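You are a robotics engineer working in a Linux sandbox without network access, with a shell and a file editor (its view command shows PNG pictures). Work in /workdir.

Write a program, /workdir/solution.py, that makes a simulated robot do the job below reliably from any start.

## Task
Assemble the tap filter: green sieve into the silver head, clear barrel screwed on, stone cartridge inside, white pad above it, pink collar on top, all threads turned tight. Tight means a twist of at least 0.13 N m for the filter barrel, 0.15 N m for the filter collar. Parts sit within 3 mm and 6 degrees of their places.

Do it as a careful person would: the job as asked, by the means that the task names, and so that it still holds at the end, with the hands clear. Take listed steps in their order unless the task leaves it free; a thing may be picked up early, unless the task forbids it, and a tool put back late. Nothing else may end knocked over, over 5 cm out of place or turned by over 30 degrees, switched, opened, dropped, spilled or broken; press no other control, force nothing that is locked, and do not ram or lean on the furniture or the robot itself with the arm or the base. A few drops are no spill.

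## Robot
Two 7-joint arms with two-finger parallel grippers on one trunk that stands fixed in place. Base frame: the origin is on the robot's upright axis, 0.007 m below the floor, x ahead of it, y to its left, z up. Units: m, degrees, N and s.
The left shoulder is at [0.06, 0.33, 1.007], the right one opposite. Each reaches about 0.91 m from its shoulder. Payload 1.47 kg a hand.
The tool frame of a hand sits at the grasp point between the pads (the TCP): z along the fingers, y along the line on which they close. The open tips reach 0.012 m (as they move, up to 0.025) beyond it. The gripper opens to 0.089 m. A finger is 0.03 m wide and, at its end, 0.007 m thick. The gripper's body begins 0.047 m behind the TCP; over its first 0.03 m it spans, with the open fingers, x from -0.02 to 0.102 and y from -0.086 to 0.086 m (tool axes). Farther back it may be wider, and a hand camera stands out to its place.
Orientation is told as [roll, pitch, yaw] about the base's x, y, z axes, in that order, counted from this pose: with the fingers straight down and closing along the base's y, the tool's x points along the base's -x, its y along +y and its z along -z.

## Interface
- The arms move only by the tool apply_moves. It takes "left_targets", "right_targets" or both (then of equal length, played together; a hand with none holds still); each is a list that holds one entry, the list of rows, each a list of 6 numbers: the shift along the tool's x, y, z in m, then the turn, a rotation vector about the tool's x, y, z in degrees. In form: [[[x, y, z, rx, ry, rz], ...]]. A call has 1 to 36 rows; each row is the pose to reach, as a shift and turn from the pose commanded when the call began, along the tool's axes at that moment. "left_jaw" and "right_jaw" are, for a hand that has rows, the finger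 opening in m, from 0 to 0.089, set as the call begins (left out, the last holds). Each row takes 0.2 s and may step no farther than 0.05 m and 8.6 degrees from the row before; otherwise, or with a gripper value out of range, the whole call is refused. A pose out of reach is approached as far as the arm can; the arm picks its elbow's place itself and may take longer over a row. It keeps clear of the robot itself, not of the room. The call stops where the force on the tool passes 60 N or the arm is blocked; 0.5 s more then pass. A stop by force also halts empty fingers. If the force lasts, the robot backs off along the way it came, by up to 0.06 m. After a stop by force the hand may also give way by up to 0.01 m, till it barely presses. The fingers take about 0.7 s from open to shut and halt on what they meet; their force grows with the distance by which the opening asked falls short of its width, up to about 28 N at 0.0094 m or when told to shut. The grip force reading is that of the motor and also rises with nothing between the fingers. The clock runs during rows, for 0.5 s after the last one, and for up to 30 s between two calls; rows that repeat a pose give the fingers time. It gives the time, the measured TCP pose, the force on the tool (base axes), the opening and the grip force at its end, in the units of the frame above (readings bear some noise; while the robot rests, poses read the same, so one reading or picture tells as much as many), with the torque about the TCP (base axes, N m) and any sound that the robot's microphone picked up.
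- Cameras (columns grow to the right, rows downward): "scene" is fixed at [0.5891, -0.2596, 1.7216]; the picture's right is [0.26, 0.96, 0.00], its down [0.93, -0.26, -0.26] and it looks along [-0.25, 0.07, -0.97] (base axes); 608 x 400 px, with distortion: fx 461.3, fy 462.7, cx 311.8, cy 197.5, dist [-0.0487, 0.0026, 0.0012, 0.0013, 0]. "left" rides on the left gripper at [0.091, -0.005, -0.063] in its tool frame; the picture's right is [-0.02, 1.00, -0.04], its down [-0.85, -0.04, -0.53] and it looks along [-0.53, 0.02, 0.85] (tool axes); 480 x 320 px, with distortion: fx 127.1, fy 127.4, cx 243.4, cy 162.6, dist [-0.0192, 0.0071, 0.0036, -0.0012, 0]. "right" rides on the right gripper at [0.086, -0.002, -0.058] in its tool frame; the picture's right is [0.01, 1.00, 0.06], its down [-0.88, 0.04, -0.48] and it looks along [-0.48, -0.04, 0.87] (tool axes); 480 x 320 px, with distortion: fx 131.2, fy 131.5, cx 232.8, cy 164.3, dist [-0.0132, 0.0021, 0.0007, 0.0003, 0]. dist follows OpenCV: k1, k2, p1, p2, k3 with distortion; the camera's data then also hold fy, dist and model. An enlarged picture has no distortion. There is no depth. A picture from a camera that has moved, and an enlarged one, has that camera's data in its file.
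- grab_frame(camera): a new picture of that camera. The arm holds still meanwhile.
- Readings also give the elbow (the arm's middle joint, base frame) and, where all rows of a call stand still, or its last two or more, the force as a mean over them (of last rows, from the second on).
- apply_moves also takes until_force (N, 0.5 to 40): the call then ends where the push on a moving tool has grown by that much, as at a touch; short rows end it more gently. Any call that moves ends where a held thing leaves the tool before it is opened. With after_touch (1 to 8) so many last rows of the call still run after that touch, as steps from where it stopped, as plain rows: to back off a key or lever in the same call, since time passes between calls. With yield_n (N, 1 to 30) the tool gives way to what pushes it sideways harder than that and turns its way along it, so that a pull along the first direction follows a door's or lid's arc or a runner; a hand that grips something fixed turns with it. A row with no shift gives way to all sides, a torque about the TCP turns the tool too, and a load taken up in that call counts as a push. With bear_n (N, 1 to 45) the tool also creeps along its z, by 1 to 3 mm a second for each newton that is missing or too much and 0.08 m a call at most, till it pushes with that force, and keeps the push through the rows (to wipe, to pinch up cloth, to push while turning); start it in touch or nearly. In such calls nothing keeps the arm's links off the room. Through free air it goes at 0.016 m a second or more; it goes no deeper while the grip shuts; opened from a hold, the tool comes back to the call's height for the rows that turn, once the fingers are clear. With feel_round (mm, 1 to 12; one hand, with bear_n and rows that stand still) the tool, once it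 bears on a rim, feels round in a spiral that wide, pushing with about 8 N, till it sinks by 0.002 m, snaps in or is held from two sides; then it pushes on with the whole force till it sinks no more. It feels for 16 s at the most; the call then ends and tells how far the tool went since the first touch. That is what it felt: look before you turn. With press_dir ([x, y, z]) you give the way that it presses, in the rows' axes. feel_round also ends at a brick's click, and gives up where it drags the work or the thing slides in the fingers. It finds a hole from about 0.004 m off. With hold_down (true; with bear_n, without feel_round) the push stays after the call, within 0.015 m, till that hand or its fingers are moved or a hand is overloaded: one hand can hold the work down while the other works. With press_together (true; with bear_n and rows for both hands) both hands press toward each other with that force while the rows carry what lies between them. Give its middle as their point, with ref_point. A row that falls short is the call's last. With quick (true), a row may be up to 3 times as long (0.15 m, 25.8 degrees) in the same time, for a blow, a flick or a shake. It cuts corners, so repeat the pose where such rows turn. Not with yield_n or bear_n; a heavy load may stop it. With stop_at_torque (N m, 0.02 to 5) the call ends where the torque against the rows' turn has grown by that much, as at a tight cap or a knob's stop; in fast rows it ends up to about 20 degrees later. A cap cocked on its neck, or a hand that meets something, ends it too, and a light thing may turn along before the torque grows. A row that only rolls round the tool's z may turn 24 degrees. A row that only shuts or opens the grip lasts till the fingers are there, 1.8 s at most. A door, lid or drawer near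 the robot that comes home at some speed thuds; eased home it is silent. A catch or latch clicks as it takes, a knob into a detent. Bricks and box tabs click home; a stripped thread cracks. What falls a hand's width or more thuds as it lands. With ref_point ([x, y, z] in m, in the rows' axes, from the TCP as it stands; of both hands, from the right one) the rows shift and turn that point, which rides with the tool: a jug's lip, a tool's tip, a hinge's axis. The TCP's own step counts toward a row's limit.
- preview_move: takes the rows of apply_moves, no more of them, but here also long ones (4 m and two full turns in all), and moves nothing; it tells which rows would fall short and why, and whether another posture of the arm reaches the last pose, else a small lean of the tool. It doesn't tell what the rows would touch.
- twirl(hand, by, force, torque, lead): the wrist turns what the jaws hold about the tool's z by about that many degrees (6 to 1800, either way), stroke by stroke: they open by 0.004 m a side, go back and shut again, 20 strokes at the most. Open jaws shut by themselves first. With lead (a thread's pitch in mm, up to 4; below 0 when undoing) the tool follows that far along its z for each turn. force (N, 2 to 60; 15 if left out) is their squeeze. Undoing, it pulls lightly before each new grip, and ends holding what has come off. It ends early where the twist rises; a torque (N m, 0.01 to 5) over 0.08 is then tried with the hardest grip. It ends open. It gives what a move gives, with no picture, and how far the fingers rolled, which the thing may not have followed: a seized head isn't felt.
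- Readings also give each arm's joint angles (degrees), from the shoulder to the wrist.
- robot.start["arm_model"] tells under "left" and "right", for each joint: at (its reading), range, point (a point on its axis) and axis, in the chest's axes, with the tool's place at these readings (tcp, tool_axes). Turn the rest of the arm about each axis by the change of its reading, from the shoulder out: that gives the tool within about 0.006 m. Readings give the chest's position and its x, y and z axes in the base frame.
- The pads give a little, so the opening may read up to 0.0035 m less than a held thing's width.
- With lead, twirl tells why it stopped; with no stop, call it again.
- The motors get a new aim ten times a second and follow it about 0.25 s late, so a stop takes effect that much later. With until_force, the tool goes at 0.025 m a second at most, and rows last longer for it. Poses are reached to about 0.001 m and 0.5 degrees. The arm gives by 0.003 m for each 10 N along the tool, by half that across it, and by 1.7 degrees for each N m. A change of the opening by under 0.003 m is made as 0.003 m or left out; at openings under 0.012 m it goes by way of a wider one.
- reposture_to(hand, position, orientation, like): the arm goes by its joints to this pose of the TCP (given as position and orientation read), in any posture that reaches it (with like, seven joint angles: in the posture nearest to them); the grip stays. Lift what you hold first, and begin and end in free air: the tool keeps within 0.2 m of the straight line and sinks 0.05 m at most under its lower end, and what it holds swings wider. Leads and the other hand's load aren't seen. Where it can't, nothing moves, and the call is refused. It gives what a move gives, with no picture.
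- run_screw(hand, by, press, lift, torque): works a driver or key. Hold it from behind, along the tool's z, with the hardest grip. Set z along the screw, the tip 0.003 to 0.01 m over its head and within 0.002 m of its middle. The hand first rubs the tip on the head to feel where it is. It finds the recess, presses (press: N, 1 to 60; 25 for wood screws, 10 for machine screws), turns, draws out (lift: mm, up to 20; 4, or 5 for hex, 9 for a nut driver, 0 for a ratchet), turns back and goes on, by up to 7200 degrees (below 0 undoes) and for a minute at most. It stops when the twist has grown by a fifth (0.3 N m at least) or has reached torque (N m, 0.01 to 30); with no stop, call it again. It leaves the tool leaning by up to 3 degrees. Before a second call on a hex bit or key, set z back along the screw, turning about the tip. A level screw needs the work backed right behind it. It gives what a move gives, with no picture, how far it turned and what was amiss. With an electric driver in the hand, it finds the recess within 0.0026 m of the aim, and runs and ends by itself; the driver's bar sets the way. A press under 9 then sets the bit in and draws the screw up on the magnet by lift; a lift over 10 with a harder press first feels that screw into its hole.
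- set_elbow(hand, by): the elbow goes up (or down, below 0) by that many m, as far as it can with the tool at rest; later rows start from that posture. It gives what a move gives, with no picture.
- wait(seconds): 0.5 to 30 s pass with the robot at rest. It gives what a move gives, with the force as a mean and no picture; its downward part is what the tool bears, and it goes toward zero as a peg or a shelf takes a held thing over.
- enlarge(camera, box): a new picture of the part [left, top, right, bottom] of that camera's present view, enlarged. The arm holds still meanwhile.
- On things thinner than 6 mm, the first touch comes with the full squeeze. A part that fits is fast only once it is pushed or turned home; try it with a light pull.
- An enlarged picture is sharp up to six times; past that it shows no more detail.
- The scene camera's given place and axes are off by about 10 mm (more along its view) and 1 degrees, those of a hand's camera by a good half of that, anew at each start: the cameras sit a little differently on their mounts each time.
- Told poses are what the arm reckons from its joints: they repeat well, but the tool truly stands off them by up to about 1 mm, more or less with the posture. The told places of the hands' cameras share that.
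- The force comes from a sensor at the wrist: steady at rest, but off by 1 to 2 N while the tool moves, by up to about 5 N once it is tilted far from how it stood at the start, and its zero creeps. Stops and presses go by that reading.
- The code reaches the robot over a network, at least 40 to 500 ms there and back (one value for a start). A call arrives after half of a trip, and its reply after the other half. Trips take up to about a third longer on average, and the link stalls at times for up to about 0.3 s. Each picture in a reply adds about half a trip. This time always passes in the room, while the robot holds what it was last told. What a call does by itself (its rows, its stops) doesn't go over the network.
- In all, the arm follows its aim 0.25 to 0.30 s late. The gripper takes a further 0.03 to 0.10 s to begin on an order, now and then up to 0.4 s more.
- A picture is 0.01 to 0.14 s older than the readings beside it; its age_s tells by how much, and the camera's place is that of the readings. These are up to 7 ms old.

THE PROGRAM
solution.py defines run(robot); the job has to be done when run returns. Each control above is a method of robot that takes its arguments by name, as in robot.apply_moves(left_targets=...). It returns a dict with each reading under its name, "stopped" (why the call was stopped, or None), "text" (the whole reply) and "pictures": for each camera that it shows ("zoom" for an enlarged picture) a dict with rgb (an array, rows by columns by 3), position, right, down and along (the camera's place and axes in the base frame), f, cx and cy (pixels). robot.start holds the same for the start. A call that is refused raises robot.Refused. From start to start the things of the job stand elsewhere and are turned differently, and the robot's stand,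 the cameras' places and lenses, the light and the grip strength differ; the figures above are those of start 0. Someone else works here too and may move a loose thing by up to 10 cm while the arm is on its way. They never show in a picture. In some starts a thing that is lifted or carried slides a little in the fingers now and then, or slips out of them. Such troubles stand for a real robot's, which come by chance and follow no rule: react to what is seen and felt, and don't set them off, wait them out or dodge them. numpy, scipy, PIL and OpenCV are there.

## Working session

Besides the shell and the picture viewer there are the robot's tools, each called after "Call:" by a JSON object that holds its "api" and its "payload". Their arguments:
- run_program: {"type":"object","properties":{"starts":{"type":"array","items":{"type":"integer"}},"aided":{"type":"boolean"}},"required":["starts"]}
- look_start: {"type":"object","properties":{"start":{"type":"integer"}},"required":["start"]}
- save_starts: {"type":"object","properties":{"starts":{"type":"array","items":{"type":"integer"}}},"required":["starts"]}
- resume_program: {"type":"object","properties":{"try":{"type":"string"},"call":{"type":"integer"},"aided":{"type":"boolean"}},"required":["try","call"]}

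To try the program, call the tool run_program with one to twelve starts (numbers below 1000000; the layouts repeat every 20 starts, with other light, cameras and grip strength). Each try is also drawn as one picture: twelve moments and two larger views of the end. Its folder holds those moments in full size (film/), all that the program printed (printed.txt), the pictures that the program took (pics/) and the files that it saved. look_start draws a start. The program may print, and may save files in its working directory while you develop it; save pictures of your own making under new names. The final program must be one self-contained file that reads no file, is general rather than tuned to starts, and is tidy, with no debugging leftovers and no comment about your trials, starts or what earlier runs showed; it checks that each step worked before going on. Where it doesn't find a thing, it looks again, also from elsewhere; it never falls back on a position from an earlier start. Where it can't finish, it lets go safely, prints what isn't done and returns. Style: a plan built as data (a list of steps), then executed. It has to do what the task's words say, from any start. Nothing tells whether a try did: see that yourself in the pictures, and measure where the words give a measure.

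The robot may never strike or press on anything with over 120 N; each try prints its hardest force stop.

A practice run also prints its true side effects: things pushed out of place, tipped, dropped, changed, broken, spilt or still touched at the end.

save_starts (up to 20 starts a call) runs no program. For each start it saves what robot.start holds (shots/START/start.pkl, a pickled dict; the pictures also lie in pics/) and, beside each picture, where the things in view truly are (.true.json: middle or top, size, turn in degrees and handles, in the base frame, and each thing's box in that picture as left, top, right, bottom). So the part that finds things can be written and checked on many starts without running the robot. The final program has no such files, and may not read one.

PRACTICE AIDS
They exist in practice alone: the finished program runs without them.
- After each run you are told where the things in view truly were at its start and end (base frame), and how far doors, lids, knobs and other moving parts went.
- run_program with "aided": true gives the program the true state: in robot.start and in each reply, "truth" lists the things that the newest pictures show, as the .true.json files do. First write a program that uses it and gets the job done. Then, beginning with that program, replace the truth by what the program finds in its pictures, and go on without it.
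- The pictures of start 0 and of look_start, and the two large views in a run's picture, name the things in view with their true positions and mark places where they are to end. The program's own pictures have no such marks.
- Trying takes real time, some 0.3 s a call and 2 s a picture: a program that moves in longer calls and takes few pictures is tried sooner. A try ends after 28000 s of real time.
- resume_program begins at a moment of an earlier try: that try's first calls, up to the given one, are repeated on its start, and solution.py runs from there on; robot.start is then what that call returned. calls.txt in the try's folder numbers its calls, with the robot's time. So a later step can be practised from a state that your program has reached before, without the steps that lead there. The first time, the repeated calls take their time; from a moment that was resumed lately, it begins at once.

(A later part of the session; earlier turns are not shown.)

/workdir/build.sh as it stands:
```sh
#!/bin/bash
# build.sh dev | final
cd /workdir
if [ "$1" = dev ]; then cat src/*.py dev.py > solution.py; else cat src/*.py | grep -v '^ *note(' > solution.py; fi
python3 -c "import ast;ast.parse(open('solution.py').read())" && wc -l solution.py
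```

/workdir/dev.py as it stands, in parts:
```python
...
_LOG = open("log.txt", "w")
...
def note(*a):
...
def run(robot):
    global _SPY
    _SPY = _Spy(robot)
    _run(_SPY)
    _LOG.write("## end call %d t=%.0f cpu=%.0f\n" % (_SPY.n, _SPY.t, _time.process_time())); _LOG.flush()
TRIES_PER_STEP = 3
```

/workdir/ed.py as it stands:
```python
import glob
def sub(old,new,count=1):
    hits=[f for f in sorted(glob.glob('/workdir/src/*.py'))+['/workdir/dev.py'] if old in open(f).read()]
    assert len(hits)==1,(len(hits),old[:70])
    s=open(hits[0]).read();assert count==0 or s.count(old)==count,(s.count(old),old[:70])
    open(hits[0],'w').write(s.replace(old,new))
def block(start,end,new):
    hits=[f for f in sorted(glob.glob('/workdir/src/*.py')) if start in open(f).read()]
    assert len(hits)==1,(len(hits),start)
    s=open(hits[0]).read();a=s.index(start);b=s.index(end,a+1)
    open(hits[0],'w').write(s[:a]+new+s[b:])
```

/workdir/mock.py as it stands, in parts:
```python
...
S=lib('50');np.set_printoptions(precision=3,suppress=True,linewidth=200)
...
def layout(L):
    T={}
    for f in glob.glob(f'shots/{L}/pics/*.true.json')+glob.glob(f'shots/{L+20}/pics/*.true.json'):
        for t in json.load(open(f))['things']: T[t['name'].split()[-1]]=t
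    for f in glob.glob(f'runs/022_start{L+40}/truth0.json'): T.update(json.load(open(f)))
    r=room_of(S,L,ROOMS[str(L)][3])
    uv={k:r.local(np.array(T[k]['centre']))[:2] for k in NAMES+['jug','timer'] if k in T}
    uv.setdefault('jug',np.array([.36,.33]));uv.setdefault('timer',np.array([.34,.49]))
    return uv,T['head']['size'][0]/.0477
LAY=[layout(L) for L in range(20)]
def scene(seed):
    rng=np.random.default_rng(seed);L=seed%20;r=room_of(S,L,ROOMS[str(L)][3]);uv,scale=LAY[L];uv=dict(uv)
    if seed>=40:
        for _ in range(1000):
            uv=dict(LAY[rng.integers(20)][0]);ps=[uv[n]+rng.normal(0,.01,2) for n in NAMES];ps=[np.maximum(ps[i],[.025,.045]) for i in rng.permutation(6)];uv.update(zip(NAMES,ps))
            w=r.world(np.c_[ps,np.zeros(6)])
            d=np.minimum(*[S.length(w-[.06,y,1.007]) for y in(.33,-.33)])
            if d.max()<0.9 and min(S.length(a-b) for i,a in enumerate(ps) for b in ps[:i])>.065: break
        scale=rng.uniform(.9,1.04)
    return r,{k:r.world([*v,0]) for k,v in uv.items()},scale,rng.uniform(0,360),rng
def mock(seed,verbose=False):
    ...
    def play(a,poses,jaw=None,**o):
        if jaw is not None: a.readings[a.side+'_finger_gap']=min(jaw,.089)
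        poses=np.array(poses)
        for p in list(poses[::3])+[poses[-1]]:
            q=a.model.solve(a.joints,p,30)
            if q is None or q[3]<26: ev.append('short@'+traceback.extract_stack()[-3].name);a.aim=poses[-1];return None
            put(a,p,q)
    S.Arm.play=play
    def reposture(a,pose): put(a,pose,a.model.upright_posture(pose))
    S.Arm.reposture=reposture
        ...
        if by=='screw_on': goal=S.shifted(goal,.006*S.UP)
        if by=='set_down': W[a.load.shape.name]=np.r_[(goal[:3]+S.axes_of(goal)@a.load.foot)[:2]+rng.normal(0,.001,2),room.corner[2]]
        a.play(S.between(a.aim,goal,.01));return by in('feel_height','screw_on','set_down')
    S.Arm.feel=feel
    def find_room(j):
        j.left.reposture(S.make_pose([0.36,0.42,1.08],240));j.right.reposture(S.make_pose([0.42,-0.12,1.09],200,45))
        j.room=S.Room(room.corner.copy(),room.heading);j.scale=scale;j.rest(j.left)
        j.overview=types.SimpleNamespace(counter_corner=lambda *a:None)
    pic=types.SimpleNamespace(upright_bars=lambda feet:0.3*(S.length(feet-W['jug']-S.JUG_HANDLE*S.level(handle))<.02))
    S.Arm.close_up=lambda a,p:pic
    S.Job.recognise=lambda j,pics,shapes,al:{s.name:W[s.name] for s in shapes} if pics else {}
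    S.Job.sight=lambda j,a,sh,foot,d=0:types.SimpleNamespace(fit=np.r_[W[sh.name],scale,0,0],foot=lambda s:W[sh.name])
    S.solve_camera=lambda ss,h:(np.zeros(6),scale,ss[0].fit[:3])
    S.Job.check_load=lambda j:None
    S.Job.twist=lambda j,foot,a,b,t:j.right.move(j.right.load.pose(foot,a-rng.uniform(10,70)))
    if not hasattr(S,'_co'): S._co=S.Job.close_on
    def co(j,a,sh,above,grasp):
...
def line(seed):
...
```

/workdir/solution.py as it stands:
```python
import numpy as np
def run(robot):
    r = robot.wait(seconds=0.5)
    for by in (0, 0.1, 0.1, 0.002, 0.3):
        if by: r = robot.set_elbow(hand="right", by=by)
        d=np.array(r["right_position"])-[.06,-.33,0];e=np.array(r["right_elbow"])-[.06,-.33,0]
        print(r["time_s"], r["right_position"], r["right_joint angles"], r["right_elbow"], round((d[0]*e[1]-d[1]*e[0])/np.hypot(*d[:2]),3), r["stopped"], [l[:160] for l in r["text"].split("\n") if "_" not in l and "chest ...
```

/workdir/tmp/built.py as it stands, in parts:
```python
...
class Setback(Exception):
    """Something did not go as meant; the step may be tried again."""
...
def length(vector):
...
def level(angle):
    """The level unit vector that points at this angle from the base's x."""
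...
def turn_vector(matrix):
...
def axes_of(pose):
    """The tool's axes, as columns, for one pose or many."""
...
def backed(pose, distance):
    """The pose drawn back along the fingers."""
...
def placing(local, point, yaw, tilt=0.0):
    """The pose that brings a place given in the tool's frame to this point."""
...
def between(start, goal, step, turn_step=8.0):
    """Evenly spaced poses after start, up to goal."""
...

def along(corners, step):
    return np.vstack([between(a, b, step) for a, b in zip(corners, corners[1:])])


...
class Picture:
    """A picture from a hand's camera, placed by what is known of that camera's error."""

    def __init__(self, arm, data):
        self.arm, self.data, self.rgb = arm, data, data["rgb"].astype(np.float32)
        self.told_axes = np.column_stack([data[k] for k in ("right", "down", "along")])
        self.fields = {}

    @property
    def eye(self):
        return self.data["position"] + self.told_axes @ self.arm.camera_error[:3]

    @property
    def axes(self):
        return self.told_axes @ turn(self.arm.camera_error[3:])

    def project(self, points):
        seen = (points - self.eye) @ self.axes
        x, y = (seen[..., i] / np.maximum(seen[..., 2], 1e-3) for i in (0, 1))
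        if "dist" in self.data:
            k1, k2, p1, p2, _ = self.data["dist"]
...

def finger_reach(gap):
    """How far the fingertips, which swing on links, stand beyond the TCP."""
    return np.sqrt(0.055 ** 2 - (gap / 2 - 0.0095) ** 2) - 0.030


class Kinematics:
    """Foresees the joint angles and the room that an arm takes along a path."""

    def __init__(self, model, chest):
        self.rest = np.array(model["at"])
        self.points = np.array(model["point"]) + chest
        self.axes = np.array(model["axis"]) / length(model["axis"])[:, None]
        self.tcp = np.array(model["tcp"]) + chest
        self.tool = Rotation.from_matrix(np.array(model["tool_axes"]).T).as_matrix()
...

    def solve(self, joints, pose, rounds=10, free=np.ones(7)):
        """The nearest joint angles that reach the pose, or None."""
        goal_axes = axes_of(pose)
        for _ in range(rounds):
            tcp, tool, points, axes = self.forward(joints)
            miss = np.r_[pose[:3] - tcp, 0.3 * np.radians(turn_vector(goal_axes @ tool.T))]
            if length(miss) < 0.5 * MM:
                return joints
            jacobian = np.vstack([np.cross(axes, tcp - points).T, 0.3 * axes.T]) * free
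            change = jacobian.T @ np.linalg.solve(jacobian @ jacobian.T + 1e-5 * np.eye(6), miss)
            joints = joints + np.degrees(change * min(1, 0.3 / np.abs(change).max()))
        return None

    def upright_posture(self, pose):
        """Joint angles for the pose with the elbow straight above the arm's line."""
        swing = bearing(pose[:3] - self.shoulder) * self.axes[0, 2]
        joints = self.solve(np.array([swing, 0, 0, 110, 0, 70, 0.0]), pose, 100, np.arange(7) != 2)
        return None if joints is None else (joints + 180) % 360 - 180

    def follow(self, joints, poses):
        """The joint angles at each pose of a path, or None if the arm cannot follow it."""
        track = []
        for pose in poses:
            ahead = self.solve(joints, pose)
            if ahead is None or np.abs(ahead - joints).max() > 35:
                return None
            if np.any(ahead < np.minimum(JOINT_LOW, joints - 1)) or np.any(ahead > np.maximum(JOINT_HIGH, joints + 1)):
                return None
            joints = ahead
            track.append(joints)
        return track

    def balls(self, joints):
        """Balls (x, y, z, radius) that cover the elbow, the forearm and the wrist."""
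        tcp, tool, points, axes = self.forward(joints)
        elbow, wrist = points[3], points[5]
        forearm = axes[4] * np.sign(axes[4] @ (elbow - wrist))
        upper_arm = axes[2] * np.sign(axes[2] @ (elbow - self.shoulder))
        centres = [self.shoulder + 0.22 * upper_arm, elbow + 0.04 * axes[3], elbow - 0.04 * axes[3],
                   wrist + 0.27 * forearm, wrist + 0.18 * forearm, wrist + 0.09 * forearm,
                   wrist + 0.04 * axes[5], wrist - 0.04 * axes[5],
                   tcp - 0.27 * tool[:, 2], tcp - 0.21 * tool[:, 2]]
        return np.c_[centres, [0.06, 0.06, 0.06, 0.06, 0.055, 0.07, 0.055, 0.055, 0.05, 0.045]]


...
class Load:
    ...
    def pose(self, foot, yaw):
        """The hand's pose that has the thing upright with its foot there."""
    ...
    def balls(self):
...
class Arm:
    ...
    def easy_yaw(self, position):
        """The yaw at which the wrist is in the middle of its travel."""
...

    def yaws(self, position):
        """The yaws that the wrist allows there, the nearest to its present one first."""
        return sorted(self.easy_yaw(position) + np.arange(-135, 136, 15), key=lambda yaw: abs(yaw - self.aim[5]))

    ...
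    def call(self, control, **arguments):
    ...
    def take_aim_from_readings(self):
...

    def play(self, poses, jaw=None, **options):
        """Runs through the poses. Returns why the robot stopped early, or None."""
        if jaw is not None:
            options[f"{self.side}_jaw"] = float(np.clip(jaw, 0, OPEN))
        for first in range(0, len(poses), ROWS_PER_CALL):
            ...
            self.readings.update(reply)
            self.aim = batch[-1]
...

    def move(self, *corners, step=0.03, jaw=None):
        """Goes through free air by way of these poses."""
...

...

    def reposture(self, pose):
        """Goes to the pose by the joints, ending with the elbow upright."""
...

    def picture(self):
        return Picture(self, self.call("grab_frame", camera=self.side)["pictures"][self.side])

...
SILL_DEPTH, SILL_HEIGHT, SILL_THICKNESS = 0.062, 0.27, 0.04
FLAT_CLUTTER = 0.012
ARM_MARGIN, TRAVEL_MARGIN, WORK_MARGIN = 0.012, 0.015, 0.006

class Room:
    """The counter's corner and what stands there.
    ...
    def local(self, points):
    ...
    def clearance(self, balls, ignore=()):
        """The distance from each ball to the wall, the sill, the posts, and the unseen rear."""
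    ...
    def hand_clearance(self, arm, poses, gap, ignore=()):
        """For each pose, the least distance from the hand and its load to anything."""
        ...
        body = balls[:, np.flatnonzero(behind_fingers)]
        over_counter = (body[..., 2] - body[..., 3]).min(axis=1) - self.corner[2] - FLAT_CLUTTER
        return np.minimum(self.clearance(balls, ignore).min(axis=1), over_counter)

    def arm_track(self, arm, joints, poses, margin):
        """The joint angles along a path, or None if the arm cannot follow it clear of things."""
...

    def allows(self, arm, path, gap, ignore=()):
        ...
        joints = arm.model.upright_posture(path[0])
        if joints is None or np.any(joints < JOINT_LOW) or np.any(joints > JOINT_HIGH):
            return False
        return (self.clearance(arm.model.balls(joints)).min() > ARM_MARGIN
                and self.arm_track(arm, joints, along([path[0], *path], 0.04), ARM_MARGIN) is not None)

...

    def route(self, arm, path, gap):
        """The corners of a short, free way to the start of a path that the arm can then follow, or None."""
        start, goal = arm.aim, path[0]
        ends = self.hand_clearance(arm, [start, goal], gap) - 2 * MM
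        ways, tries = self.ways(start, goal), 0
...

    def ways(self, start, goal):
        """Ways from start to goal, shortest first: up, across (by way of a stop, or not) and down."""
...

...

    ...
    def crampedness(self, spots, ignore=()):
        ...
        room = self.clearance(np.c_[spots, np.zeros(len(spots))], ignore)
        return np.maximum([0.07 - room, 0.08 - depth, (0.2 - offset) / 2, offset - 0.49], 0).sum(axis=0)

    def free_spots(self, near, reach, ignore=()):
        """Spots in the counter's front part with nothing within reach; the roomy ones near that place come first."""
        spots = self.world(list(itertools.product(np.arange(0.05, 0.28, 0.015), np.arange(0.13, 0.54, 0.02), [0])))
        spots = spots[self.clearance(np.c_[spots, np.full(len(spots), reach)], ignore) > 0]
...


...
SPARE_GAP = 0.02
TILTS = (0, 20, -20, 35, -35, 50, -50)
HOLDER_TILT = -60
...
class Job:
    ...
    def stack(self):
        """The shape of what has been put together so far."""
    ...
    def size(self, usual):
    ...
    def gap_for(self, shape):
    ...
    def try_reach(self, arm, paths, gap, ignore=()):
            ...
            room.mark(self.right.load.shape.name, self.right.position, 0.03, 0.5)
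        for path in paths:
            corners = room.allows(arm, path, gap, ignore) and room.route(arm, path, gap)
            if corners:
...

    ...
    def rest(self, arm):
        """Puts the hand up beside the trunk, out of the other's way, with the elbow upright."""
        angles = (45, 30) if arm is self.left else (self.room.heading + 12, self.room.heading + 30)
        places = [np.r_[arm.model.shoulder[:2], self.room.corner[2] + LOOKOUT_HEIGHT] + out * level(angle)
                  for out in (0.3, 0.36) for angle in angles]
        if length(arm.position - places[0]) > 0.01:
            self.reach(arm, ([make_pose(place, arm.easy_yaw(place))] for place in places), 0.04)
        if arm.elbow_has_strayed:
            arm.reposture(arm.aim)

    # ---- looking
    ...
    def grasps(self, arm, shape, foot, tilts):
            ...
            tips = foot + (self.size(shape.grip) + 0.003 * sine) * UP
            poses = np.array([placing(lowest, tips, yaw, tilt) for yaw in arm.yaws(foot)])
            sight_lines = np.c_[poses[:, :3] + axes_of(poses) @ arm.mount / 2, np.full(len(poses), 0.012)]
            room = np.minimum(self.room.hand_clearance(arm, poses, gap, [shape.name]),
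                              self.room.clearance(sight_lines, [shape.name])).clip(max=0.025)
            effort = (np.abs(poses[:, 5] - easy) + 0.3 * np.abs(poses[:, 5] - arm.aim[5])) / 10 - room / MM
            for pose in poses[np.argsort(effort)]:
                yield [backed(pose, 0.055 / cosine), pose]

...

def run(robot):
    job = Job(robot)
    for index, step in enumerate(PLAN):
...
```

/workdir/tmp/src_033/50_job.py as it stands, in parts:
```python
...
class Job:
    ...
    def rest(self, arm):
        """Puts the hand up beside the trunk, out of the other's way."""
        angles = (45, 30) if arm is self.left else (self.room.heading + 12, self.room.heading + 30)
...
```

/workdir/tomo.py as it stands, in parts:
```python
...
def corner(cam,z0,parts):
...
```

```bash
cd /workdir && python3 - <<'E'
from ed import *
sub('''        if arm.elbow_has_strayed:
            arm.reposture(arm.aim)
''','')
sub(", out of the other's way, with the elbow upright.",", out of the other's way.")
sub('''        if arm.elbow_has_strayed:
            self.rest(arm)
''','')
sub('''    @property
    def elbow_has_strayed(self):
        return abs(self.joints[2]) > 30

''','')
block('''    def reposture(self, pose):''','''    def picture(self):''','''    def reposture(self, pose, stages=1):
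        """Goes to the pose by the joints, ending with the elbow upright. In many stages, the hand stays in place."""
        upright = self.model.upright_posture(pose)
        if upright is None:
            raise Setback(f"the {self.side} arm has no upright posture for its pose")
        orientation = Rotation.from_matrix(axes_of(pose) @ FINGERS_DOWN).as_euler("xyz", degrees=True)
        for joints in np.linspace(self.joints, upright, stages + 1)[1:]:
            self.readings.update(self.call("reposture_to", hand=self.side, position=pose[:3].tolist(),
                                           orientation=orientation.tolist(), like=joints.tolist()))
            self.aim = pose
            if self.readings["stopped"]:
                self.take_aim_from_readings()
                raise Setback(self.readings["stopped"])

    def raise_elbow(self):
        """Brings the elbow, which wanders as the arm works, back over the arm's line."""
        upright = self.model.upright_posture(self.aim)
        if abs(self.joints[2]) > 25 and within_limits(upright):
            note("raise elbow", self.joints.round(), upright.round())
            self.reposture(self.aim, int(np.abs(upright - self.joints).max() / 15) + 1)
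            note("raised", self.joints.round())

''')
sub('''class Kinematics:''','''def within_limits(joints):
    return joints is not None and np.all(joints > JOINT_LOW) and np.all(joints < JOINT_HIGH)


class Kinematics:''')
sub('''        if joints is None or np.any(joints < JOINT_LOW) or np.any(joints > JOINT_HIGH):
            return False
        return (self.clearance''','''        return (within_limits(joints) and self.clearance''')
sub('''        for path in paths:
            corners = room.allows''','''        if not arm.load and room.hand_clearance(arm, arm.aim, arm.gap)[0] > TRAVEL_MARGIN:
            arm.raise_elbow()
        for path in paths:
            corners = room.allows''')
sub('''    def yaws(self, position):''','''    def yaws(self, position, step=15):''')
sub("np.arange(-135, 136, 15)","np.arange(-135, 136, step)")
sub("for yaw in arm.yaws(foot)])","for yaw in arm.yaws(foot, 5)])")
sub('''            room = np.minimum(self.room.hand_clearance(arm, poses, gap, [shape.name]),
                              self.room.clearance(sight_lines, [shape.name])).clip(max=0.025)
''','''            hand_room = self.room.hand_clearance(arm, poses, gap, [shape.name])
            room = np.minimum(hand_room, self.room.clearance(sight_lines, [shape.name])).clip(max=0.025)
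''')
sub('''            for pose in poses[np.argsort(effort)]:
                yield [backed(pose, 0.055 / cosine), pose]''','''            for index in np.argsort(effort):
                if hand_room[index] > WORK_MARGIN:
                    yield [backed(poses[index], min(0.055 / cosine, 0.08)), poses[index]]''')
sub("TILTS = (0, 20, -20, 35, -35, 50, -50)","TILTS = (0, 10, -10, 20, -20, 30, -30, 40, -40, 50, -50, 60, 70)")
E
python3 - <<'E'
s=open('/workdir/mock.py').read()
s=s.replace("""    uv.setdefault('jug',np.array([.36,.33]));uv.setdefault('timer',np.array([.34,.49]))
    return uv,T['head']['size'][0]/.0477""","""    h=T['jug']['yaw']-r.heading if 'jug' in T else 0
    uv['jug']=uv['jug']-.015*S.level(h)[:2] if 'jug' in T else np.array([.42,.33]);uv.setdefault('timer',np.array([.38,.49]))
    return uv,T['head']['size'][0]/.0477,h""")
s=s.replace("uv,scale=LAY[L]","uv,scale,h=LAY[L]").replace("uv=dict(LAY[rng.integers(20)][0]);","uv,_,h=LAY[rng.integers(20)];uv=dict(uv);").replace("scale,rng.uniform(0,360),rng","scale,h+r.heading,rng").replace(">.065: break",">.053 and S.length(np.array(ps)-uv['jug']-.015*S.level(h)[:2]).min()>.1: break").replace("S.level(handle))<.02","S.level(handle))<.012")
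s=s.replace("def reposture(a,pose):","def reposture(a,pose,n=1):")
open('/workdir/mock.py','w').write(s)
E
time python3 mock.py 0 20 v 2>&1 | tail -30;  python3 mock.py 20 40 2>&1 | tail -30
```

```text
0 FAIL 4s work[0.17 0.29] hea:r20 sie:r30 SB[take the hands away: the right hand finds no free way]x2
1 FAIL 6s work[0.13 0.25] sie:r20 bar:r-30 SB[lay the pad on the cartridge: neither hand can get at the pad]x2
2 ok 4s work[0.14 0.33] bar:r20
3 ok 1s work[0.18 0.63] car:r10
4 ok 1s work[0.18 0.35] col:r40
5 ok 4s work[0.12 0.43] bar:r20 col:r30
6 ok 4s work[0.19 0.43] hea:r20
7 ok 1s work[0.24 0.49] col:r10
8 ok 1s work[0.18 0.33] 
9 ok 2s work[0.11 0.27] hea:r20 pad:r-30
10 ok 2s work[0.2 0.5] 
11 FAIL 2s work[0.17 0.29] SB[turn the collar tight: the left hand finds no free way]x2
12 ok 1s work[0.19 0.49] 
13 ok 3s work[0.1  0.31] sie:r20 car:r10 pad:r30 col:r30
14 ok 1s work[0.13 0.22] pad:r30
15 ok 1s work[0.09 0.27] pad:r-20
16 ok 2s work[0.08 0.33] bar:r10 car:r-40 pad:r20
17 ok 4s work[0.1  0.28] sie:r30 bar:r20 pad:r50 SB[lay the pad on the cartridge: neither hand can get at the pad]x1
18 ok 2s work[0.19 0.32] car:r10 pad:r10
19 ok 1s work[0.15 0.39] col:r20
failed 3 of 20
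21 FAIL 6s work[0.13 0.25] sie:r20 bar:r-30 SB[lay the pad on the cartridge: neither hand can get at the pad]x2
31 FAIL 2s work[0.17 0.29] SB[turn the collar tight: the left hand finds no free way]x2
37 ok 4s work[0.1  0.28] sie:r30 bar:r20 pad:r50 SB[lay the pad on the cartridge: neither hand can get at the pad]x1
failed 2 of 20
real	0m26.019s
user	0m49.964s
sys	0m0.110s
```

```bash
cd /workdir && python3 m1.py 0 1 11 17; cat > m3.py <<'E'
from mock import *
S.TRIES_PER_STEP=1
job,W,*_=mock(int(sys.argv[1]));name=sys.argv[2];sh=[p for p in S.PARTS if p.name==name][0];room=job.room
print({k:room.local(np.r_[v[:2],0])[:2].round(3).tolist() for k,v in room.posts.items()})
foot=room.foot(name)
for arm in (job.right,job.left):
  print(arm.side,'dist',S.length((foot-arm.model.shoulder)[:2]))
  for tilt in (-60,-50,-40,-30,30,40,50,60,70):
    sine=np.sin(np.radians(abs(tilt)));row=''
    for dy in np.arange(-180,180,10):
        pose=S.placing(np.array([-0.012*np.sign(tilt),0,S.finger_reach(job.size(sh.width))]),foot+(job.size(sh.grip)+.003*sine)*S.UP,arm.easy_yaw(foot)+dy,tilt)
        c=room.hand_clearance(arm,pose,job.gap_for(sh),[name])[0];q=arm.model.upright_posture(pose)
        row+='%3d%s'%(max(-99,min(99,c*1000)),' ' if q is None else 'L' if not S.within_limits(q) else 'a' if room.clearance(arm.model.balls(q)).min()<.012 else '*') if c>-.02 else '  . '
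    print('%3d'%tilt,row)
E
python3 m3.py 1 pad;python3 m3.py 17 pad
```

```text
0 FAIL 3s work[0.17 0.29] hea:r20 sie:r30 SB[take the hands away: the right hand finds no free way]x1
   right tighten<attempt<<genexpr> {'route': 1} at [0.17  0.291 0.108] q[ 53. -14. -37. 147. -12.  45.   9.]
   right reach<rest<withdraw {'route': 4} at [0.164 0.31  0.148] q[ 39. -17. -19. 144.  -7.  52.  99.]
1 FAIL 6s work[0.13 0.25] sie:r20 bar:r-30 SB[lay the pad on the cartridge: neither hand can get at the pad]x1
   right pick<lift<take {'noik': 19, 'hand': 12} at [0.126 0.251 0.103] q[ 34.  45.   0.  69.  -0.  66. -30.]
   left pick<lift<take {'noik': 30, 'hand': 13, 'track': 5} at [0.095 0.45  0.226] q[ 17.  -6.   2. 121.   0.  65. -93.]
11 FAIL 1s work[0.17 0.3 ] SB[turn the collar tight: the left hand finds no free way]x1
   left reach<tighten<attempt {'route': 1} at [-0.218  1.144  0.34 ] q[-45. -35.   0. 128.  -0.  87.   0.]
17 FAIL 4s work[0.1  0.28] sie:r30 bar:r20 SB[lay the pad on the cartridge: neither hand can get at the pad]x1
   right pick<lift<take {'hand': 9, 'arm7': 4, 'arm8': 4, 'route': 1, 'arm6': 3, 'track': 1} at [0.101 0.277 0.103] q[-18.  -2.  11. 140.   0.  41. -30.]
   left pick<lift<take {'hand': 10, 'noik': 7} at [0.118 0.484 0.091] q[ 42.  55.  10.  57.  -9.  69. -61.]
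{'timer': [0.287, 0.454], 'jug': [0.393, 0.344], 'collar': [0.078, 0.438], 'pad': [0.432, 0.179], 'handle 328': [0.43, 0.265], 'spout 328': [0.367, 0.398], 'head': [0.126, 0.251]}
right dist 0.9722691036950625
-60   .   .   .   .   .   .   .   .   .   .   .   .   .   .   .   .   .   .   .   .   .   .   .   .   .   .   .   .   .   .   .   .   .   .   .   . 
-50   .   .   .   .   .   .   .   .   .   .   .   .   .   .   .   .   .   .   .   .   .   .   .   .   .   .   .   .   .   .   .   .   .   .   .   . 
-40 -11 -11 -11 -11 -11 -11 -11 -11 -15   .   .   .   .   .   .   .   .   .   .   .   .   .   .   .   .   .   .   .   .   .   .   . -12 -14 -11 -11 
-30   5   9   9   9   9   9   0 -10 -18   .   .   .   .   .   .   .   .   .   .   .   .   .   .   .   .   .   .   .   .   .   . -14  -8  -9 -12  -5 
 30   .   .   .   .   .   .   .   .   .   .   .   .   . -14  -9 -13 -16 -18 -18 -17 -15 -11  -6   0   0 -10 -18   .   .   .   .   .   .   .   .   . 
 40   .   .   .   .   .   .   .   .   .   .   .   .   .   . -12 -14 -10   2   5   6   8  10  13  11   7  -4 -15   .   .   .   .   .   .   .   .   . 
 50   .   .   .   .   .   .   .   .   .   .   .   .   .   . -14 -14  -2  11  22  23  23  21  17  13  11   0 -13   .   .   .   .   .   .   .   .   . 
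 60   .   .   .   .   .   .   .   .   .   .   .   .   .   . -14  -8   3   4   4   4   4   4   4   4   1 -11 -19   .   .   .   .   .   .   .   .   . 
 70   .   .   .   .   .   .   .   .   .   .   .   .   .   . -19 -15 -15 -15 -15 -15 -15 -15 -15 -15 -15   .   .   .   .   .   .   .   .   .   .   . 
left dist 0.8690380946770975
-60   .   .   .   .   .   .   .   .   .   .   .   .   .   .   .   .   .   .   .   .   .   .   .   .   .   .   .   .   .   .   .   .   .   .   .   . 
-50   .   .   .   .   .   .   .   .   .   .   .   .   .   .   .   .   .   .   .   .   .   .   .   .   .   .   .   .   .   .   .   .   .   .   .   . 
-40 -11 -14 -12 -11 -11 -11 -11 -11 -11 -11 -11 -11 -14   .   .   .   .   .   .   .   .   .   .   .   .   .   .   .   .   .   .   .   .   .   .   . 
-30  -9  -7 -12  -7   3   8   8   8   8   8   1  -8 -17   .   .   .   .   .   .   .   .   .   .   .   .   .   .   .   .   .   .   .   .   .   . -15 
 30   .   .   .   .   .   .   .   .   .   .   .   .   .   .   .   .   . -15  -9  -7 -12 -12 -15 -16 -16 -14 -11  -7  -2  -8 -17   .   .   .   .   . 
 40   .   .   .   .   .   .   .   .   .   .   .   .   .   .   .   .   .   . -11 -14 -12   0   8   6   6   6   7   8   9  -3 -14   .   .   .   .   . 
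 50   .   .   .   .   .   .   .   .   .   .   .   .   .   .   .   .   .   . -17a-14a -4a  9  21  23  23  22  17  14  11   1 -11   .   .   .   .   . 
 60   .   .   .   .   .   .   .   .   .   .   .   .   .   .   .   .   .   . -16a-11a  2*  4*  4   4   4   4   4   4   4  -9 -18   .   .   .   .   . 
 70   .   .   .   .   .   .   .   .   .   .   .   .   .   .   .   .   .   .   . -15a-15*-15a-15 -15 -15 -15 -15 -15 -15   .   .   .   .   .   .   . 
{'timer': [0.296, 0.517], 'jug': [0.308, 0.289], 'collar': [0.107, 0.415], 'pad': [0.416, 0.097], 'handle 304': [0.372, 0.23], 'spout 304': [0.264, 0.33], 'handle 312': [0.38, 0.24], 'spout 312': [0.259, 0.324], 'head': [0.101, 0.277]}
right dist 0.7300849402638022
-60   .   .   .   .   .   .   .   .   .   .   .   .   .   .   .   .   .   .   .   .   .   .   .   .   .   .   .   .   .   .   .   .   .   .   .   . 
-50   .   .   .   .   .   .   .   .   .   .   .   .   .   .   .   .   .   .   .   .   .   .   .   .   .   .   .   .   .   .   .   .   .   .   .   . 
-40 -10a-10a-10a-10a-10a-19a  .   .   .   .   .   .   .   .   .   .   .   .   .   .   .   .   .   .   .   .   .   .   .   .   .   . -10a-10a-10a-10a
-30  10L 10a 10a 10a  9a -7a  .   .   .   .   .   .   .   .   .   .   .   .   .   .   .   .   .   .   .   .   .   .   .   . -14* -4*  6a 10a 10a 10a
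 30   .   .   .   .   .   .   .   .   .   .   .   . -13* -4* -5a-10a-13a-16a-17a-17a-15a-12a -8a -4a-12a  .   .   .   .   .   .   .   .   .   .   . 
 40   .   .   .   .   .   .   .   .   .   .   .   .   .   .  -4a  8a  7a  6a  6*  7a  8a  3a-11a  .   .   .   .   .   .   .   .   .   .   .   .   . 
 50   .   .   .   .   .   .   .   .   .   .   .   .   .   . -17a -3a 16a 23a 23* 19a 10a -4a  .   .   .   .   .   .   .   .   .   .   .   .   .   . 
 60   .   .   .   .   .   .   .   .   .   .   .   .   .   .   . -16a  4a  4L  4*  4L  4a-11a  .   .   .   .   .   .   .   .   .   .   .   .   .   . 
 70   .   .   .   .   .   .   .   .   .   .   .   .   .   .   .   . -15L-15L-15*-15L-15L-16a  .   .   .   .   .   .   .   .   .   .   .   .   .   . 
left dist 1.1665316198029096
-60   .   .   .   .   .   .   .   .   .   .   .   .   .   .   .   .   .   .   .   .   .   .   .   .   .   .   .   .   .   .   .   .   .   .   .   . 
-50   .   .   .   .   .   .   .   .   .   .   .   .   .   .   .   .   .   .   .   .   .   .   .   .   .   .   .   .   .   .   .   .   .   .   .   . 
-40 -16 -16 -16 -16 -16 -16 -16 -16 -17   .   .   .   .   .   .   .   .   .   .   .   .   .   .   .   .   .   .   .   .   .   .   .   .   .   . -16 
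-30   5   5   5   5   5   5   5   5  -6   .   .   .   .   .   .   .   .   .   .   .   .   .   .   .   .   .   .   .   .   .   .   .   .   .  -5   5 
 30   .   .   .   .   .   .   .   .   .   .   .   .   .   .   . -14  -5  -7 -13 -18   .   .   .   . -19 -15 -10 -11 -19   .   .   .   .   .   .   . 
 40   .   .   .   .   .   .   .   .   .   .   .   .   .   .   .   .   .  -6   4   2   1   1   1   2   3  -9   .   .   .   .   .   .   .   .   .   . 
 50   .   .   .   .   .   .   .   .   .   .   .   .   .   .   .   .   . -18  -5  13  23  23  20  11  -2   .   .   .   .   .   .   .   .   .   .   . 
 60   .   .   .   .   .   .   .   .   .   .   .   .   .   .   .   .   .   . -18   4   4   4   4   4  -8   .   .   .   .   .   .   .   .   .   .   . 
 70   .   .   .   .   .   .   .   .   .   .   .   .   .   .   .   .   .   .   . -15 -15 -15 -15 -15 -15   .   .   .   .   .   .   .   .   .   .   . 
```

```bash
cd /workdir && python3 - <<'E'
from ed import *
sub('''        over_counter = (body[..., 2] - body[..., 3]).min(axis=1) - self.corner[2] - FLAT_CLUTTER
''','''        _, offset, height = np.moveaxis(self.local(body[..., :3]), -1, 0)
        over_counter = (height - body[..., 3] - FLAT_CLUTTER * (offset > BARE_WIDTH)).min(axis=1)
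''')
sub("FLAT_CLUTTER = 0.012\n","BARE_WIDTH, FLAT_CLUTTER = 0.52, 0.016  # farther from the wall than that, things of this height may lie unseen\n")
sub("np.arange(0.13, 0.54, 0.02)","np.arange(0.13, BARE_WIDTH, 0.02)")
sub("(0.2 - offset) / 2, offset - 0.49]","(0.2 - offset) / 2]")
sub("40, -40, 50, -50, 60, 70)","40, -40, 45, 50, 55, 60, 64)")
sub("(self.room.heading + 12, self.room.heading + 30)","self.room.heading + np.array([15, 30, 45, 60])")
sub("for out in (0.3, 0.36) for angle in angles]","for angle in angles for out in (0.3, 0.36, 0.42)]")
sub('''def run(robot):
    global _SPY''','''_PL = []
_play = Arm.play
def _p(self, poses, jaw=None, **o):
    q, a = self.joints, self.aim; r = _play(self, poses, jaw, **o)
    if not r: _PL.append((self.side, q, a, np.array(poses), self.joints))
    return r
Arm.play = _p
def run(robot):
    global _SPY''')
sub('''    _LOG.write("## end call''','''    import pickle; pickle.dump((robot.start["arm_model"], _PL), open("plays.pkl", "wb"))
    _LOG.write("## end call''')
E
cat > m4.py <<'E'
from m1 import *
E
cat > m5.py <<'E'
from mock import *
import collections
S.TRIES_PER_STEP=1
ro=S.Room.route
def r(room,arm,path,gap):
    c=ro(room,arm,path,gap)
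    if c is None:
        out=[]
        for corners in room.ways(arm.aim,path[0]):
            poses=S.along([arm.aim,*corners],.01);h=room.hand_clearance(arm,poses,gap)
            if h.min()<min(.015,h[0]-.002,h[-1]-.002): out.append('hand');continue
            q=arm.joints;res='ok'
            for p in S.along([arm.aim,*corners,*path],.04):
                q2=arm.model.solve(q,p)
                if q2 is None: res='noik';break
                if not S.within_limits(q2): res='lim%d'%(np.argmax((q2<S.JOINT_LOW)|(q2>S.JOINT_HIGH))+1);break
                cl=room.clearance(arm.model.balls(q2))
                if cl.min()<S.ARM_MARGIN: res='arm%d'%cl.argmin();break
                q=q2
            out.append(res);ql=q
        print(arm.side,'from',arm.aim,arm.joints.round(),'to',path[0],arm.model.upright_posture(path[0]).round(),dict(collections.Counter(out)),locals().get('ql',np.zeros(1)).round())
    return c
S.Room.route=r
for s in sys.argv[1:]: print(line(int(s))[2])
E
python3 m5.py 11 0 1 17
```

```text
11 FAIL 6s work[0.17 0.3 ] SB[12    1.09   15.391 -42.286 200.   ] [ 32. -42.   0. 152. -19.  27.  26.] to [  0.315  -0.29    1.089  -2.978 -13.717 167.75 ] [ 15. -55.   0. 142.  -6.  80.  27.] {'arm2': 94, 'hand': 27, 'lim4': 5, 'ok': 1} [ 31. -44.  -4. 157. -20.  23.  23.]]x4 SB[243   0.97    0.      0.    101.697] [ 15. -27.   0. 142.   0.  65.  93.] to [  0.315  -0.29    1.089  -2.978 -13.717 167.75 ] [ 15. -55.   0. 142.  -6.  80.  27.] {'arm2': 86, 'hand': 18, 'lim4': 8, 'lim2': 5, 'ok': 8, 'arm7': 2} [ 18. -55.  -2. 142.  -8.  81.  30.]]x3 SB[42   1.089   0.      0.    225.   ] [-45. -35.   0. 128.  -0.  87.   0.] to [  0.457  -0.277   0.896 -59.088 -10.419 280.   ] [ 55.  35.   0.  95. 108.  23.  57.] {'lim2': 58, 'ok': 8, 'lim4': 1, 'hand': 57, 'lim7': 1,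 'noik': 2} [-40. -58.  14. 140.  25. 102.  29.]]x2
0 ok 8s work[0.17 0.29] SB[12    1.09   15.391 -42.286 200.   ] [ 32. -42.   0. 152. -19.  27.  26.] to [  0.358  -0.177   1.097   0.045   1.301 178.   ] [ 27. -26.   0. 121.   1.  87.  29.] {'arm2': 103, 'hand': 24} [ 32. -42.   0. 152. -19.  27.  26.]]x4 SB[038   1.011   0.      0.    128.82 ] [ 37.  -7.   4. 117.   1.  70.  92.] to [  0.358  -0.177   1.097   0.045   1.301 178.   ] [ 27. -26.   0. 121.   1.  87.  29.] {'arm2': 117, 'hand': 10} [ 37. -24.   1. 142.   1.  62.  74.]]x4 hea:r20 sie:r30 SB[301   0.803   0.      0.    185.895] [ 28. -19. -26. 166. -15.  32.  11.] to [  0.456  -0.263   0.868   0.      0.    324.413] [  10.   -5.    0.  140.   -0.   45. -135.] {'hand': 42, 'ok': 1, 'arm2': 84} [ 27. -27. -24. 164. -16.  42.  12.]]x1 SB[228   0.865   0.      0.    196.413] [ 53. -14. -37. 147. -12.  45.   9.] to [  0.407  -0.228   0.945   0.      0.    190.   ] [ 16. -19.   0. 140.  -0.  59.   6.] {'arm2': 127} [ 52. -20. -35. 144. -14.  53.  11.]]x3 SB[209   0.905   0.      0.    106.413] [ 39. -17. -19. 144.  -7.  52.  99.] to [  0.352  -0.262   1.097   0.     -0.    193.   ] [ 13. -34.   0. 126.  -0.  88.  -0.] {'arm2': 114, 'hand': 13} [ 42. -26. -15. 126.  -7.  79.  95.]]x2
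1 ok 9s work[0.13 0.25] sie:r20 bar:r-30 pad:l60 SB[11   0.813  25.346 -54.384 204.988] [ 43.  21.   0. 131. -95.  53. 148.] to [  0.272   0.542   1.098   0.     -0.    225.   ] [-45. -34.   0. 126.   0.  88.  -0.] {'lim2': 44, 'ok': 66, 'lim4': 5, 'hand': 9, 'noik': 3} [ 15. -48. -36. 124. -26.  97.  31.]]x1
17 FAIL 4s work[0.1  0.28] SB[12    1.09   15.391 -42.286 200.   ] [ 32. -42.   0. 152. -19.  27.  26.] to [  0.378  -0.295   1.086  -6.655 -28.263 166.75 ] [ 15. -54.   0. 149. -15.  60.  33.] {'arm2': 92, 'ok': 7, 'hand': 27, 'lim4': 1} [ 32. -42.   0. 152. -19.  27.  26.]]x5 sie:r30 bar:r10 pad:r45 SB[42   1.086   0.      0.    225.   ] [-45. -35.   0. 128.   0.  86.   0.] to [  0.446  -0.286   0.894 -59.088 -10.419 280.   ] [ 56.  35.   0.  95. 110.  22.  56.] {'lim2': 45, 'hand': 60, 'ok': 13, 'noik': 8, 'lim4': 1} [-107.  -43.  123.   54.   35.   97.   75.]]x2
```

```bash
cd /workdir && python3 - <<'E'
from ed import *
block('''    def raise_elbow(self):''','''    def picture(self):''','''    def walk(self, poses):
        """Goes through poses that lie close together with the elbow upright; in plain moves it wanders."""
        note("walk", self.side, len(poses), self.joints.round())
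        for pose in poses:
            self.reposture(pose, stages=int(abs(self.joints[2]) / 10) + 1)
        note("walked", self.joints.round(), (self.position - self.aim[:3]) / MM)

''')
sub('''        if not arm.load and room.hand_clearance(arm, arm.aim, arm.gap)[0] > TRAVEL_MARGIN:
            arm.raise_elbow()
        for path in paths:
            corners = room.allows(arm, path, gap, ignore) and room.route(arm, path, gap)
            if corners:
                arm.move(*corners, jaw=None if arm.load else gap)
                return path
''','''        for path in paths:
            corners = room.allows(arm, path, gap, ignore) and room.route(arm, path[0], gap)
            if corners:
                plain = room.arm_follows(arm, arm.joints, [arm.aim, *corners, *path])
                arm.move(*corners if plain else [arm.aim], jaw=None if arm.load else gap)
                if not plain:
                    arm.walk([arm.aim, *along([arm.aim, *corners], 0.05, 16)])
                elif abs(arm.joints[2]) > 30:
                    arm.walk([arm.aim])
                return path
''')
sub('''def along(corners, step):
    return np.vstack([between(a, b, step) for''','''def along(corners, step, turn_step=8.0):
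    return np.vstack([between(a, b, step, turn_step) for''')
sub("def solve(self, joints, pose, rounds=10, free=np.ones(7)):","def solve(self, joints, pose, rounds=10, free=ALL_JOINTS):")
sub("pose, 100, np.arange(7) != 2)","pose, 100, ELBOW_HELD)")
sub("    def follow(self, joints, poses):","    def follow(self, joints, poses, free):")
sub("ahead = self.solve(joints, pose)","ahead = self.solve(joints, pose, free=free)")
sub('''

def finger_reach''','''ALL_JOINTS, ELBOW_HELD = np.ones(7), np.arange(7) != 2


def finger_reach''')
block('''    def arm_track(''','''    def ways(''','''    def arm_follows(self, arm, joints, corners, free=ALL_JOINTS):
        """Whether the arm, from these joint angles, can take the hand along the corners and stay clear of things."""
        track = arm.model.follow(joints, along([corners[0], *corners], 0.04, 12), free)
        if track is None:
            return False
        room = self.clearance(np.array([arm.model.balls(q) for q in [joints] + track])).min(axis=1)
        return room.min() >= min(ARM_MARGIN, room[0] - 2 * MM)

    def allows(self, arm, path, gap, ignore=()):
        """Whether hand and arm have room along this path, if the elbow is upright at its start."""
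        if self.hand_clearance(arm, along([path[0], *path], 0.01), gap, ignore).min() < WORK_MARGIN:
            return False
        joints = arm.model.upright_posture(path[0])
        return (within_limits(joints) and self.clearance(arm.model.balls(joints)).min() > ARM_MARGIN
                and self.arm_follows(arm, joints, path))

    def is_open(self, arm, corners):
        """Whether the arm can go straight through these poses from where it stands."""
        return (self.hand_clearance(arm, along([arm.aim, *corners], 0.01), arm.gap).min() > WORK_MARGIN
                and self.arm_follows(arm, arm.joints, [arm.aim, *corners]))

    def route(self, arm, goal, gap):
        """The corners of a short way to the goal that is free with the elbow upright, or None."""
        start, joints = arm.aim, arm.model.upright_posture(arm.aim)
        ends = self.hand_clearance(arm, [start, goal], gap) - 2 * MM
        for widening, corners in itertools.product((0.1, 0.0), self.ways(start, goal)):
            poses = along([start, *corners], 0.01)
            from_ends = np.stack([length(poses[:, :3] - end[:3]) for end in (start, goal)], axis=1)
            margins = np.minimum(TRAVEL_MARGIN, (ends + widening * from_ends).min(axis=1))
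            if (np.all(self.hand_clearance(arm, poses, gap) >= margins)
                    and self.arm_follows(arm, arm.joints if joints is None else joints, [start, *corners], ELBOW_HELD)):
                return corners
        return None

''')
E
sed -i 's/def reposture(a,pose,n=1): put(a,pose,a.model.upright_posture(pose))/def reposture(a,pose,stages=1): job.hops=getattr(job,"hops",0)+stages;put(a,pose,a.model.upright_posture(pose))/; s/work%s %s.%(seed/hops %d work%s %s'"'"'%(seed/; s/else .ok.,t,job/else "ok",t,job.hops,job/' mock.py; time python3 mock.py 0 20 v 2>&1 | tail -30;  python3 mock.py 20 40 2>&1 | tail -30
```

```text
0 ok 2s hops 46 work[0.17 0.29] hea:r20 sie:r30
1 ok 8s hops 36 work[0.13 0.25] sie:r20 bar:r-30 pad:l60
2 ok 4s hops 6 work[0.14 0.33] bar:r20
3 ok 2s hops 40 work[0.18 0.63] car:r10
4 ok 1s hops 6 work[0.18 0.35] col:r40
5 ok 4s hops 14 work[0.12 0.43] bar:r20 col:r30
6 ok 4s hops 14 work[0.19 0.43] hea:r20
7 ok 1s hops 21 work[0.24 0.49] col:r10
8 ok 1s hops 28 work[0.18 0.33] 
9 ok 2s hops 24 work[0.11 0.27] hea:r20 pad:r-30
10 ok 1s hops 39 work[0.2 0.5] 
11 ok 1s hops 61 work[0.17 0.3 ] 
12 ok 1s hops 14 work[0.19 0.49] 
13 ok 3s hops 26 work[0.1  0.31] sie:r20 car:r10 pad:r30 col:r30
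14 ok 1s hops 64 work[0.13 0.22] pad:r30
15 ok 1s hops 27 work[0.09 0.27] pad:r-20
16 ok 2s hops 27 work[0.08 0.33] bar:r10 car:r-40 pad:r20
17 ok 2s hops 78 work[0.1  0.28] sie:r30 bar:r10 pad:r50
18 ok 3s hops 2 work[0.19 0.32] car:r10 pad:r10
19 ok 2s hops 32 work[0.15 0.39] col:r20
failed 0 of 20
failed 0 of 20
real	0m25.066s
user	0m48.220s
sys	0m0.125s
```

```bash
cd /workdir && ./build.sh dev && time python3 mock.py 40 200 2>&1 | tail -40 | cut -c1-200
```

```text
1456 solution.py
    return any(attempt(job, step, recover_first=tries > 0) for tries in range(TRIES_PER_STEP))
  File "/workdir/tmp/built.py", line 1368, in <genexpr>
    return any(attempt(job, step, recover_first=tries > 0) for tries in range(TRIES_PER_STEP))
               ~~~~~~~^^^^^^^^^^^^^^^^^^^^^^^^^^^^^^^^^^^^
  File "/workdir/tmp/built.py", line 1360, in attempt
    step.action(job, *step.arguments)
    ~~~~~~~~~~~^^^^^^^^^^^^^^^^^^^^^^
  File "/workdir/tmp/built.py", line 1167, in drop_in
    opening = self.bring_over(part, arm.yaws)
  File "/workdir/tmp/built.py", line 1149, in bring_over
    self.take(part)
    ~~~~~~~~~^^^^^^
  File "/workdir/tmp/built.py", line 1076, in take
    arm = self.lift(part)
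  File "/workdir/tmp/built.py", line 1064, in lift
    if self.pick(self.right, shape, TILTS):
       ~~~~~~~~~^^^^^^^^^^^^^^^^^^^^^^^^^^
  File "/workdir/tmp/built.py", line 1006, in pick
    path = self.try_reach(arm, self.grasps(arm, shape, foot, tilts), gap, [shape.name])
  File "/workdir/tmp/built.py", line 815, in try_reach
    arm.walk([arm.aim, *along([arm.aim, *corners], 0.05, 16)])
    ~~~~~~~~^^^^^^^^^^^^^^^^^^^^^^^^^^^^^^^^^^^^^^^^^^^^^^^^^^
  File "/workdir/tmp/built.py", line 613, in walk
    self.reposture(pose, stages=int(abs(self.joints[2]) / 10) + 1)
                                        ~~~~~~~~~~~^^^
IndexError: too many indices for array: array is 0-dimensional, but 1 were indexed
"""

The above exception was the direct cause of the following exception:

Traceback (most recent call last):
  File "/workdir/mock.py", line 87, in <module>
    with mp.Pool(2) as P: R=P.map(line2,seeds,1)
                            ~~~~~^^^^^^^^^^^^^^^
IndexError: too many indices for array: array is 0-dimensional, but 1 were indexed
real	3m39.072s
user	7m13.557s
sys	0m0.317s
```

```bash
cd /workdir && python3 - <<'E'
from ed import *
block('''    def reposture(self, pose, stages=1):''','''    def picture(self):''','''    def reposture(self, pose, joints=None):
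        """Goes to the pose by the joints, to these angles or to the upright posture."""
        joints = self.model.upright_posture(pose) if joints is None else joints
        orientation = Rotation.from_matrix(axes_of(pose) @ FINGERS_DOWN).as_euler("xyz", degrees=True)
        reply = self.call("reposture_to", hand=self.side, position=pose[:3].tolist(),
                          orientation=orientation.tolist(), like=joints.tolist())
        if self.take_in(reply, pose):
            raise Setback(reply["stopped"])

    def walk(self, *corners):
        """Raises the elbow, which wanders in plain moves, and keeps it upright on the way through these poses."""
        track = self.model.follow(self.joints, [self.aim, *corners], upright=True)
        note("walk", self.side, len(track), self.joints.round())
        for pose, joints in track:
            self.reposture(pose, joints)
        note("walked", self.joints.round(), (self.position - self.aim[:3]) / MM)

''')
block('''    def follow(self''','''    def balls(self, joints)''','''    def follow(self, joints, corners, upright=False):
        """Poses along the corners, each with its joint angles; none if the arm cannot follow."""
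        track, pauses = [], int(upright * abs(joints[2]) / 10) + 1
        for pose in along([corners[0]] * pauses + list(corners), 0.04, 12):
            start = joints - upright * np.clip(joints, -10, 10) * UPPER_ARM
            ahead = self.solve(start, pose, upright)
            if ahead is None or np.abs(ahead - joints).max() > 35:
                return []
            if np.any(ahead < np.minimum(JOINT_LOW, joints - 1)) or np.any(ahead > np.maximum(JOINT_HIGH, joints + 1)):
                return []
            joints = ahead
            track.append((pose, joints))
        return track

''')
sub("ALL_JOINTS, ELBOW_HELD = np.ones(7), np.arange(7) != 2","UPPER_ARM = np.arange(7) == 2  # the joint that swings the elbow aside")
sub('''    def solve(self, joints, pose, rounds=10, free=ALL_JOINTS):''','''    def solve(self, joints, pose, hold_upper_arm=False, rounds=10):''')
sub("0.3 * axes.T]) * free","0.3 * axes.T]) * ~(UPPER_ARM & hold_upper_arm)")
sub("pose, 100, ELBOW_HELD)","pose, hold_upper_arm=True, rounds=100)")
block('''    def arm_follows(''','''    def allows(''','''    def arm_follows(self, arm, joints, corners, upright=False):
        """Whether the arm, from these joint angles, can take the hand along the corners and stay clear of things."""
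        track = [ahead for _, ahead in arm.model.follow(joints, corners, upright)]
        room = self.clearance(np.array([arm.model.balls(angles) for angles in [joints] + track])).min(axis=1)
        return bool(track) and room.min() >= min(ARM_MARGIN, room[0] - 2 * MM)

''')
sub('''    def route(self, arm, goal, gap):
        """The corners of a short way to the goal that is free with the elbow upright, or None."""
        start, joints = arm.aim, arm.model.upright_posture(arm.aim)
''','''    def route(self, arm, path, gap):
        """The corners of a short way to the path's start that is free with the elbow upright, or None."""
        start, goal = arm.aim, path[0]
''')
sub("self.arm_follows(arm, arm.joints if joints is None else joints, [start, *corners], ELBOW_HELD)","self.arm_follows(arm, arm.joints, [start, *corners, *path], upright=True)")
sub("room.route(arm, path[0], gap)","room.route(arm, path, gap)")
sub("arm.walk([arm.aim, *along([arm.aim, *corners], 0.05, 16)])","arm.walk(*corners)")
sub("arm.walk([arm.aim])","arm.walk()")
block('''    def play(self''','''    def move(self''','''    def take_in(self, reply, pose):
        """Notes the reply to a move toward this pose. Returns why the robot stopped early, or None."""
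        self.readings.update(reply)
        self.aim = pose
        if reply["stopped"]:
            self.take_aim_from_readings()
            if self.load and "left the tool" in reply["stopped"]:
                lost, self.load = self.load, None
                raise Setback(f"the {lost.shape.name} slipped out of the fingers")
        return reply["stopped"]

    def play(self, poses, jaw=None, **options):
        """Runs through the poses. Returns why the robot stopped early, or None."""
        if jaw is not None:
            options[f"{self.side}_jaw"] = float(np.clip(jaw, 0, OPEN))
        for first in range(0, len(poses), ROWS_PER_CALL):
            batch, axes = np.array(poses[first:first + ROWS_PER_CALL]), axes_of(self.aim)
            rows = np.c_[(batch[:, :3] - self.aim[:3]) @ axes, turn_vector(axes.T @ axes_of(batch))]
            reply = self.call("apply_moves", **{f"{self.side}_targets": [rows.round(6).tolist()]}, **options)
            if self.take_in(reply, batch[-1]):
                if "stop_at_torque" in options:
                    self.partner.take_aim_from_readings()
                return reply["stopped"]
        return None

''')
E
sed -i 's/def reposture(a,pose,stages=1): job.hops=getattr(job,"hops",0)+stages;put(a,pose,a.model.upright_posture(pose))/def reposture(a,pose,q=None): job.hops=getattr(job,"hops",0)+1;put(a,pose,a.model.upright_posture(pose) if q is None else q)/; s/a.model.solve(a.joints,p,30)/a.model.solve(a.joints,p,rounds=30)/' mock.py; ./build.sh dev; time python3 mock.py 0 140 2>&1 | tail -40 | cut -c1-200
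```

```text
1456 solution.py
Still running in the background as job /tmp/bash_jobs.1000/8235f27f89f2 (pid 6847).
```

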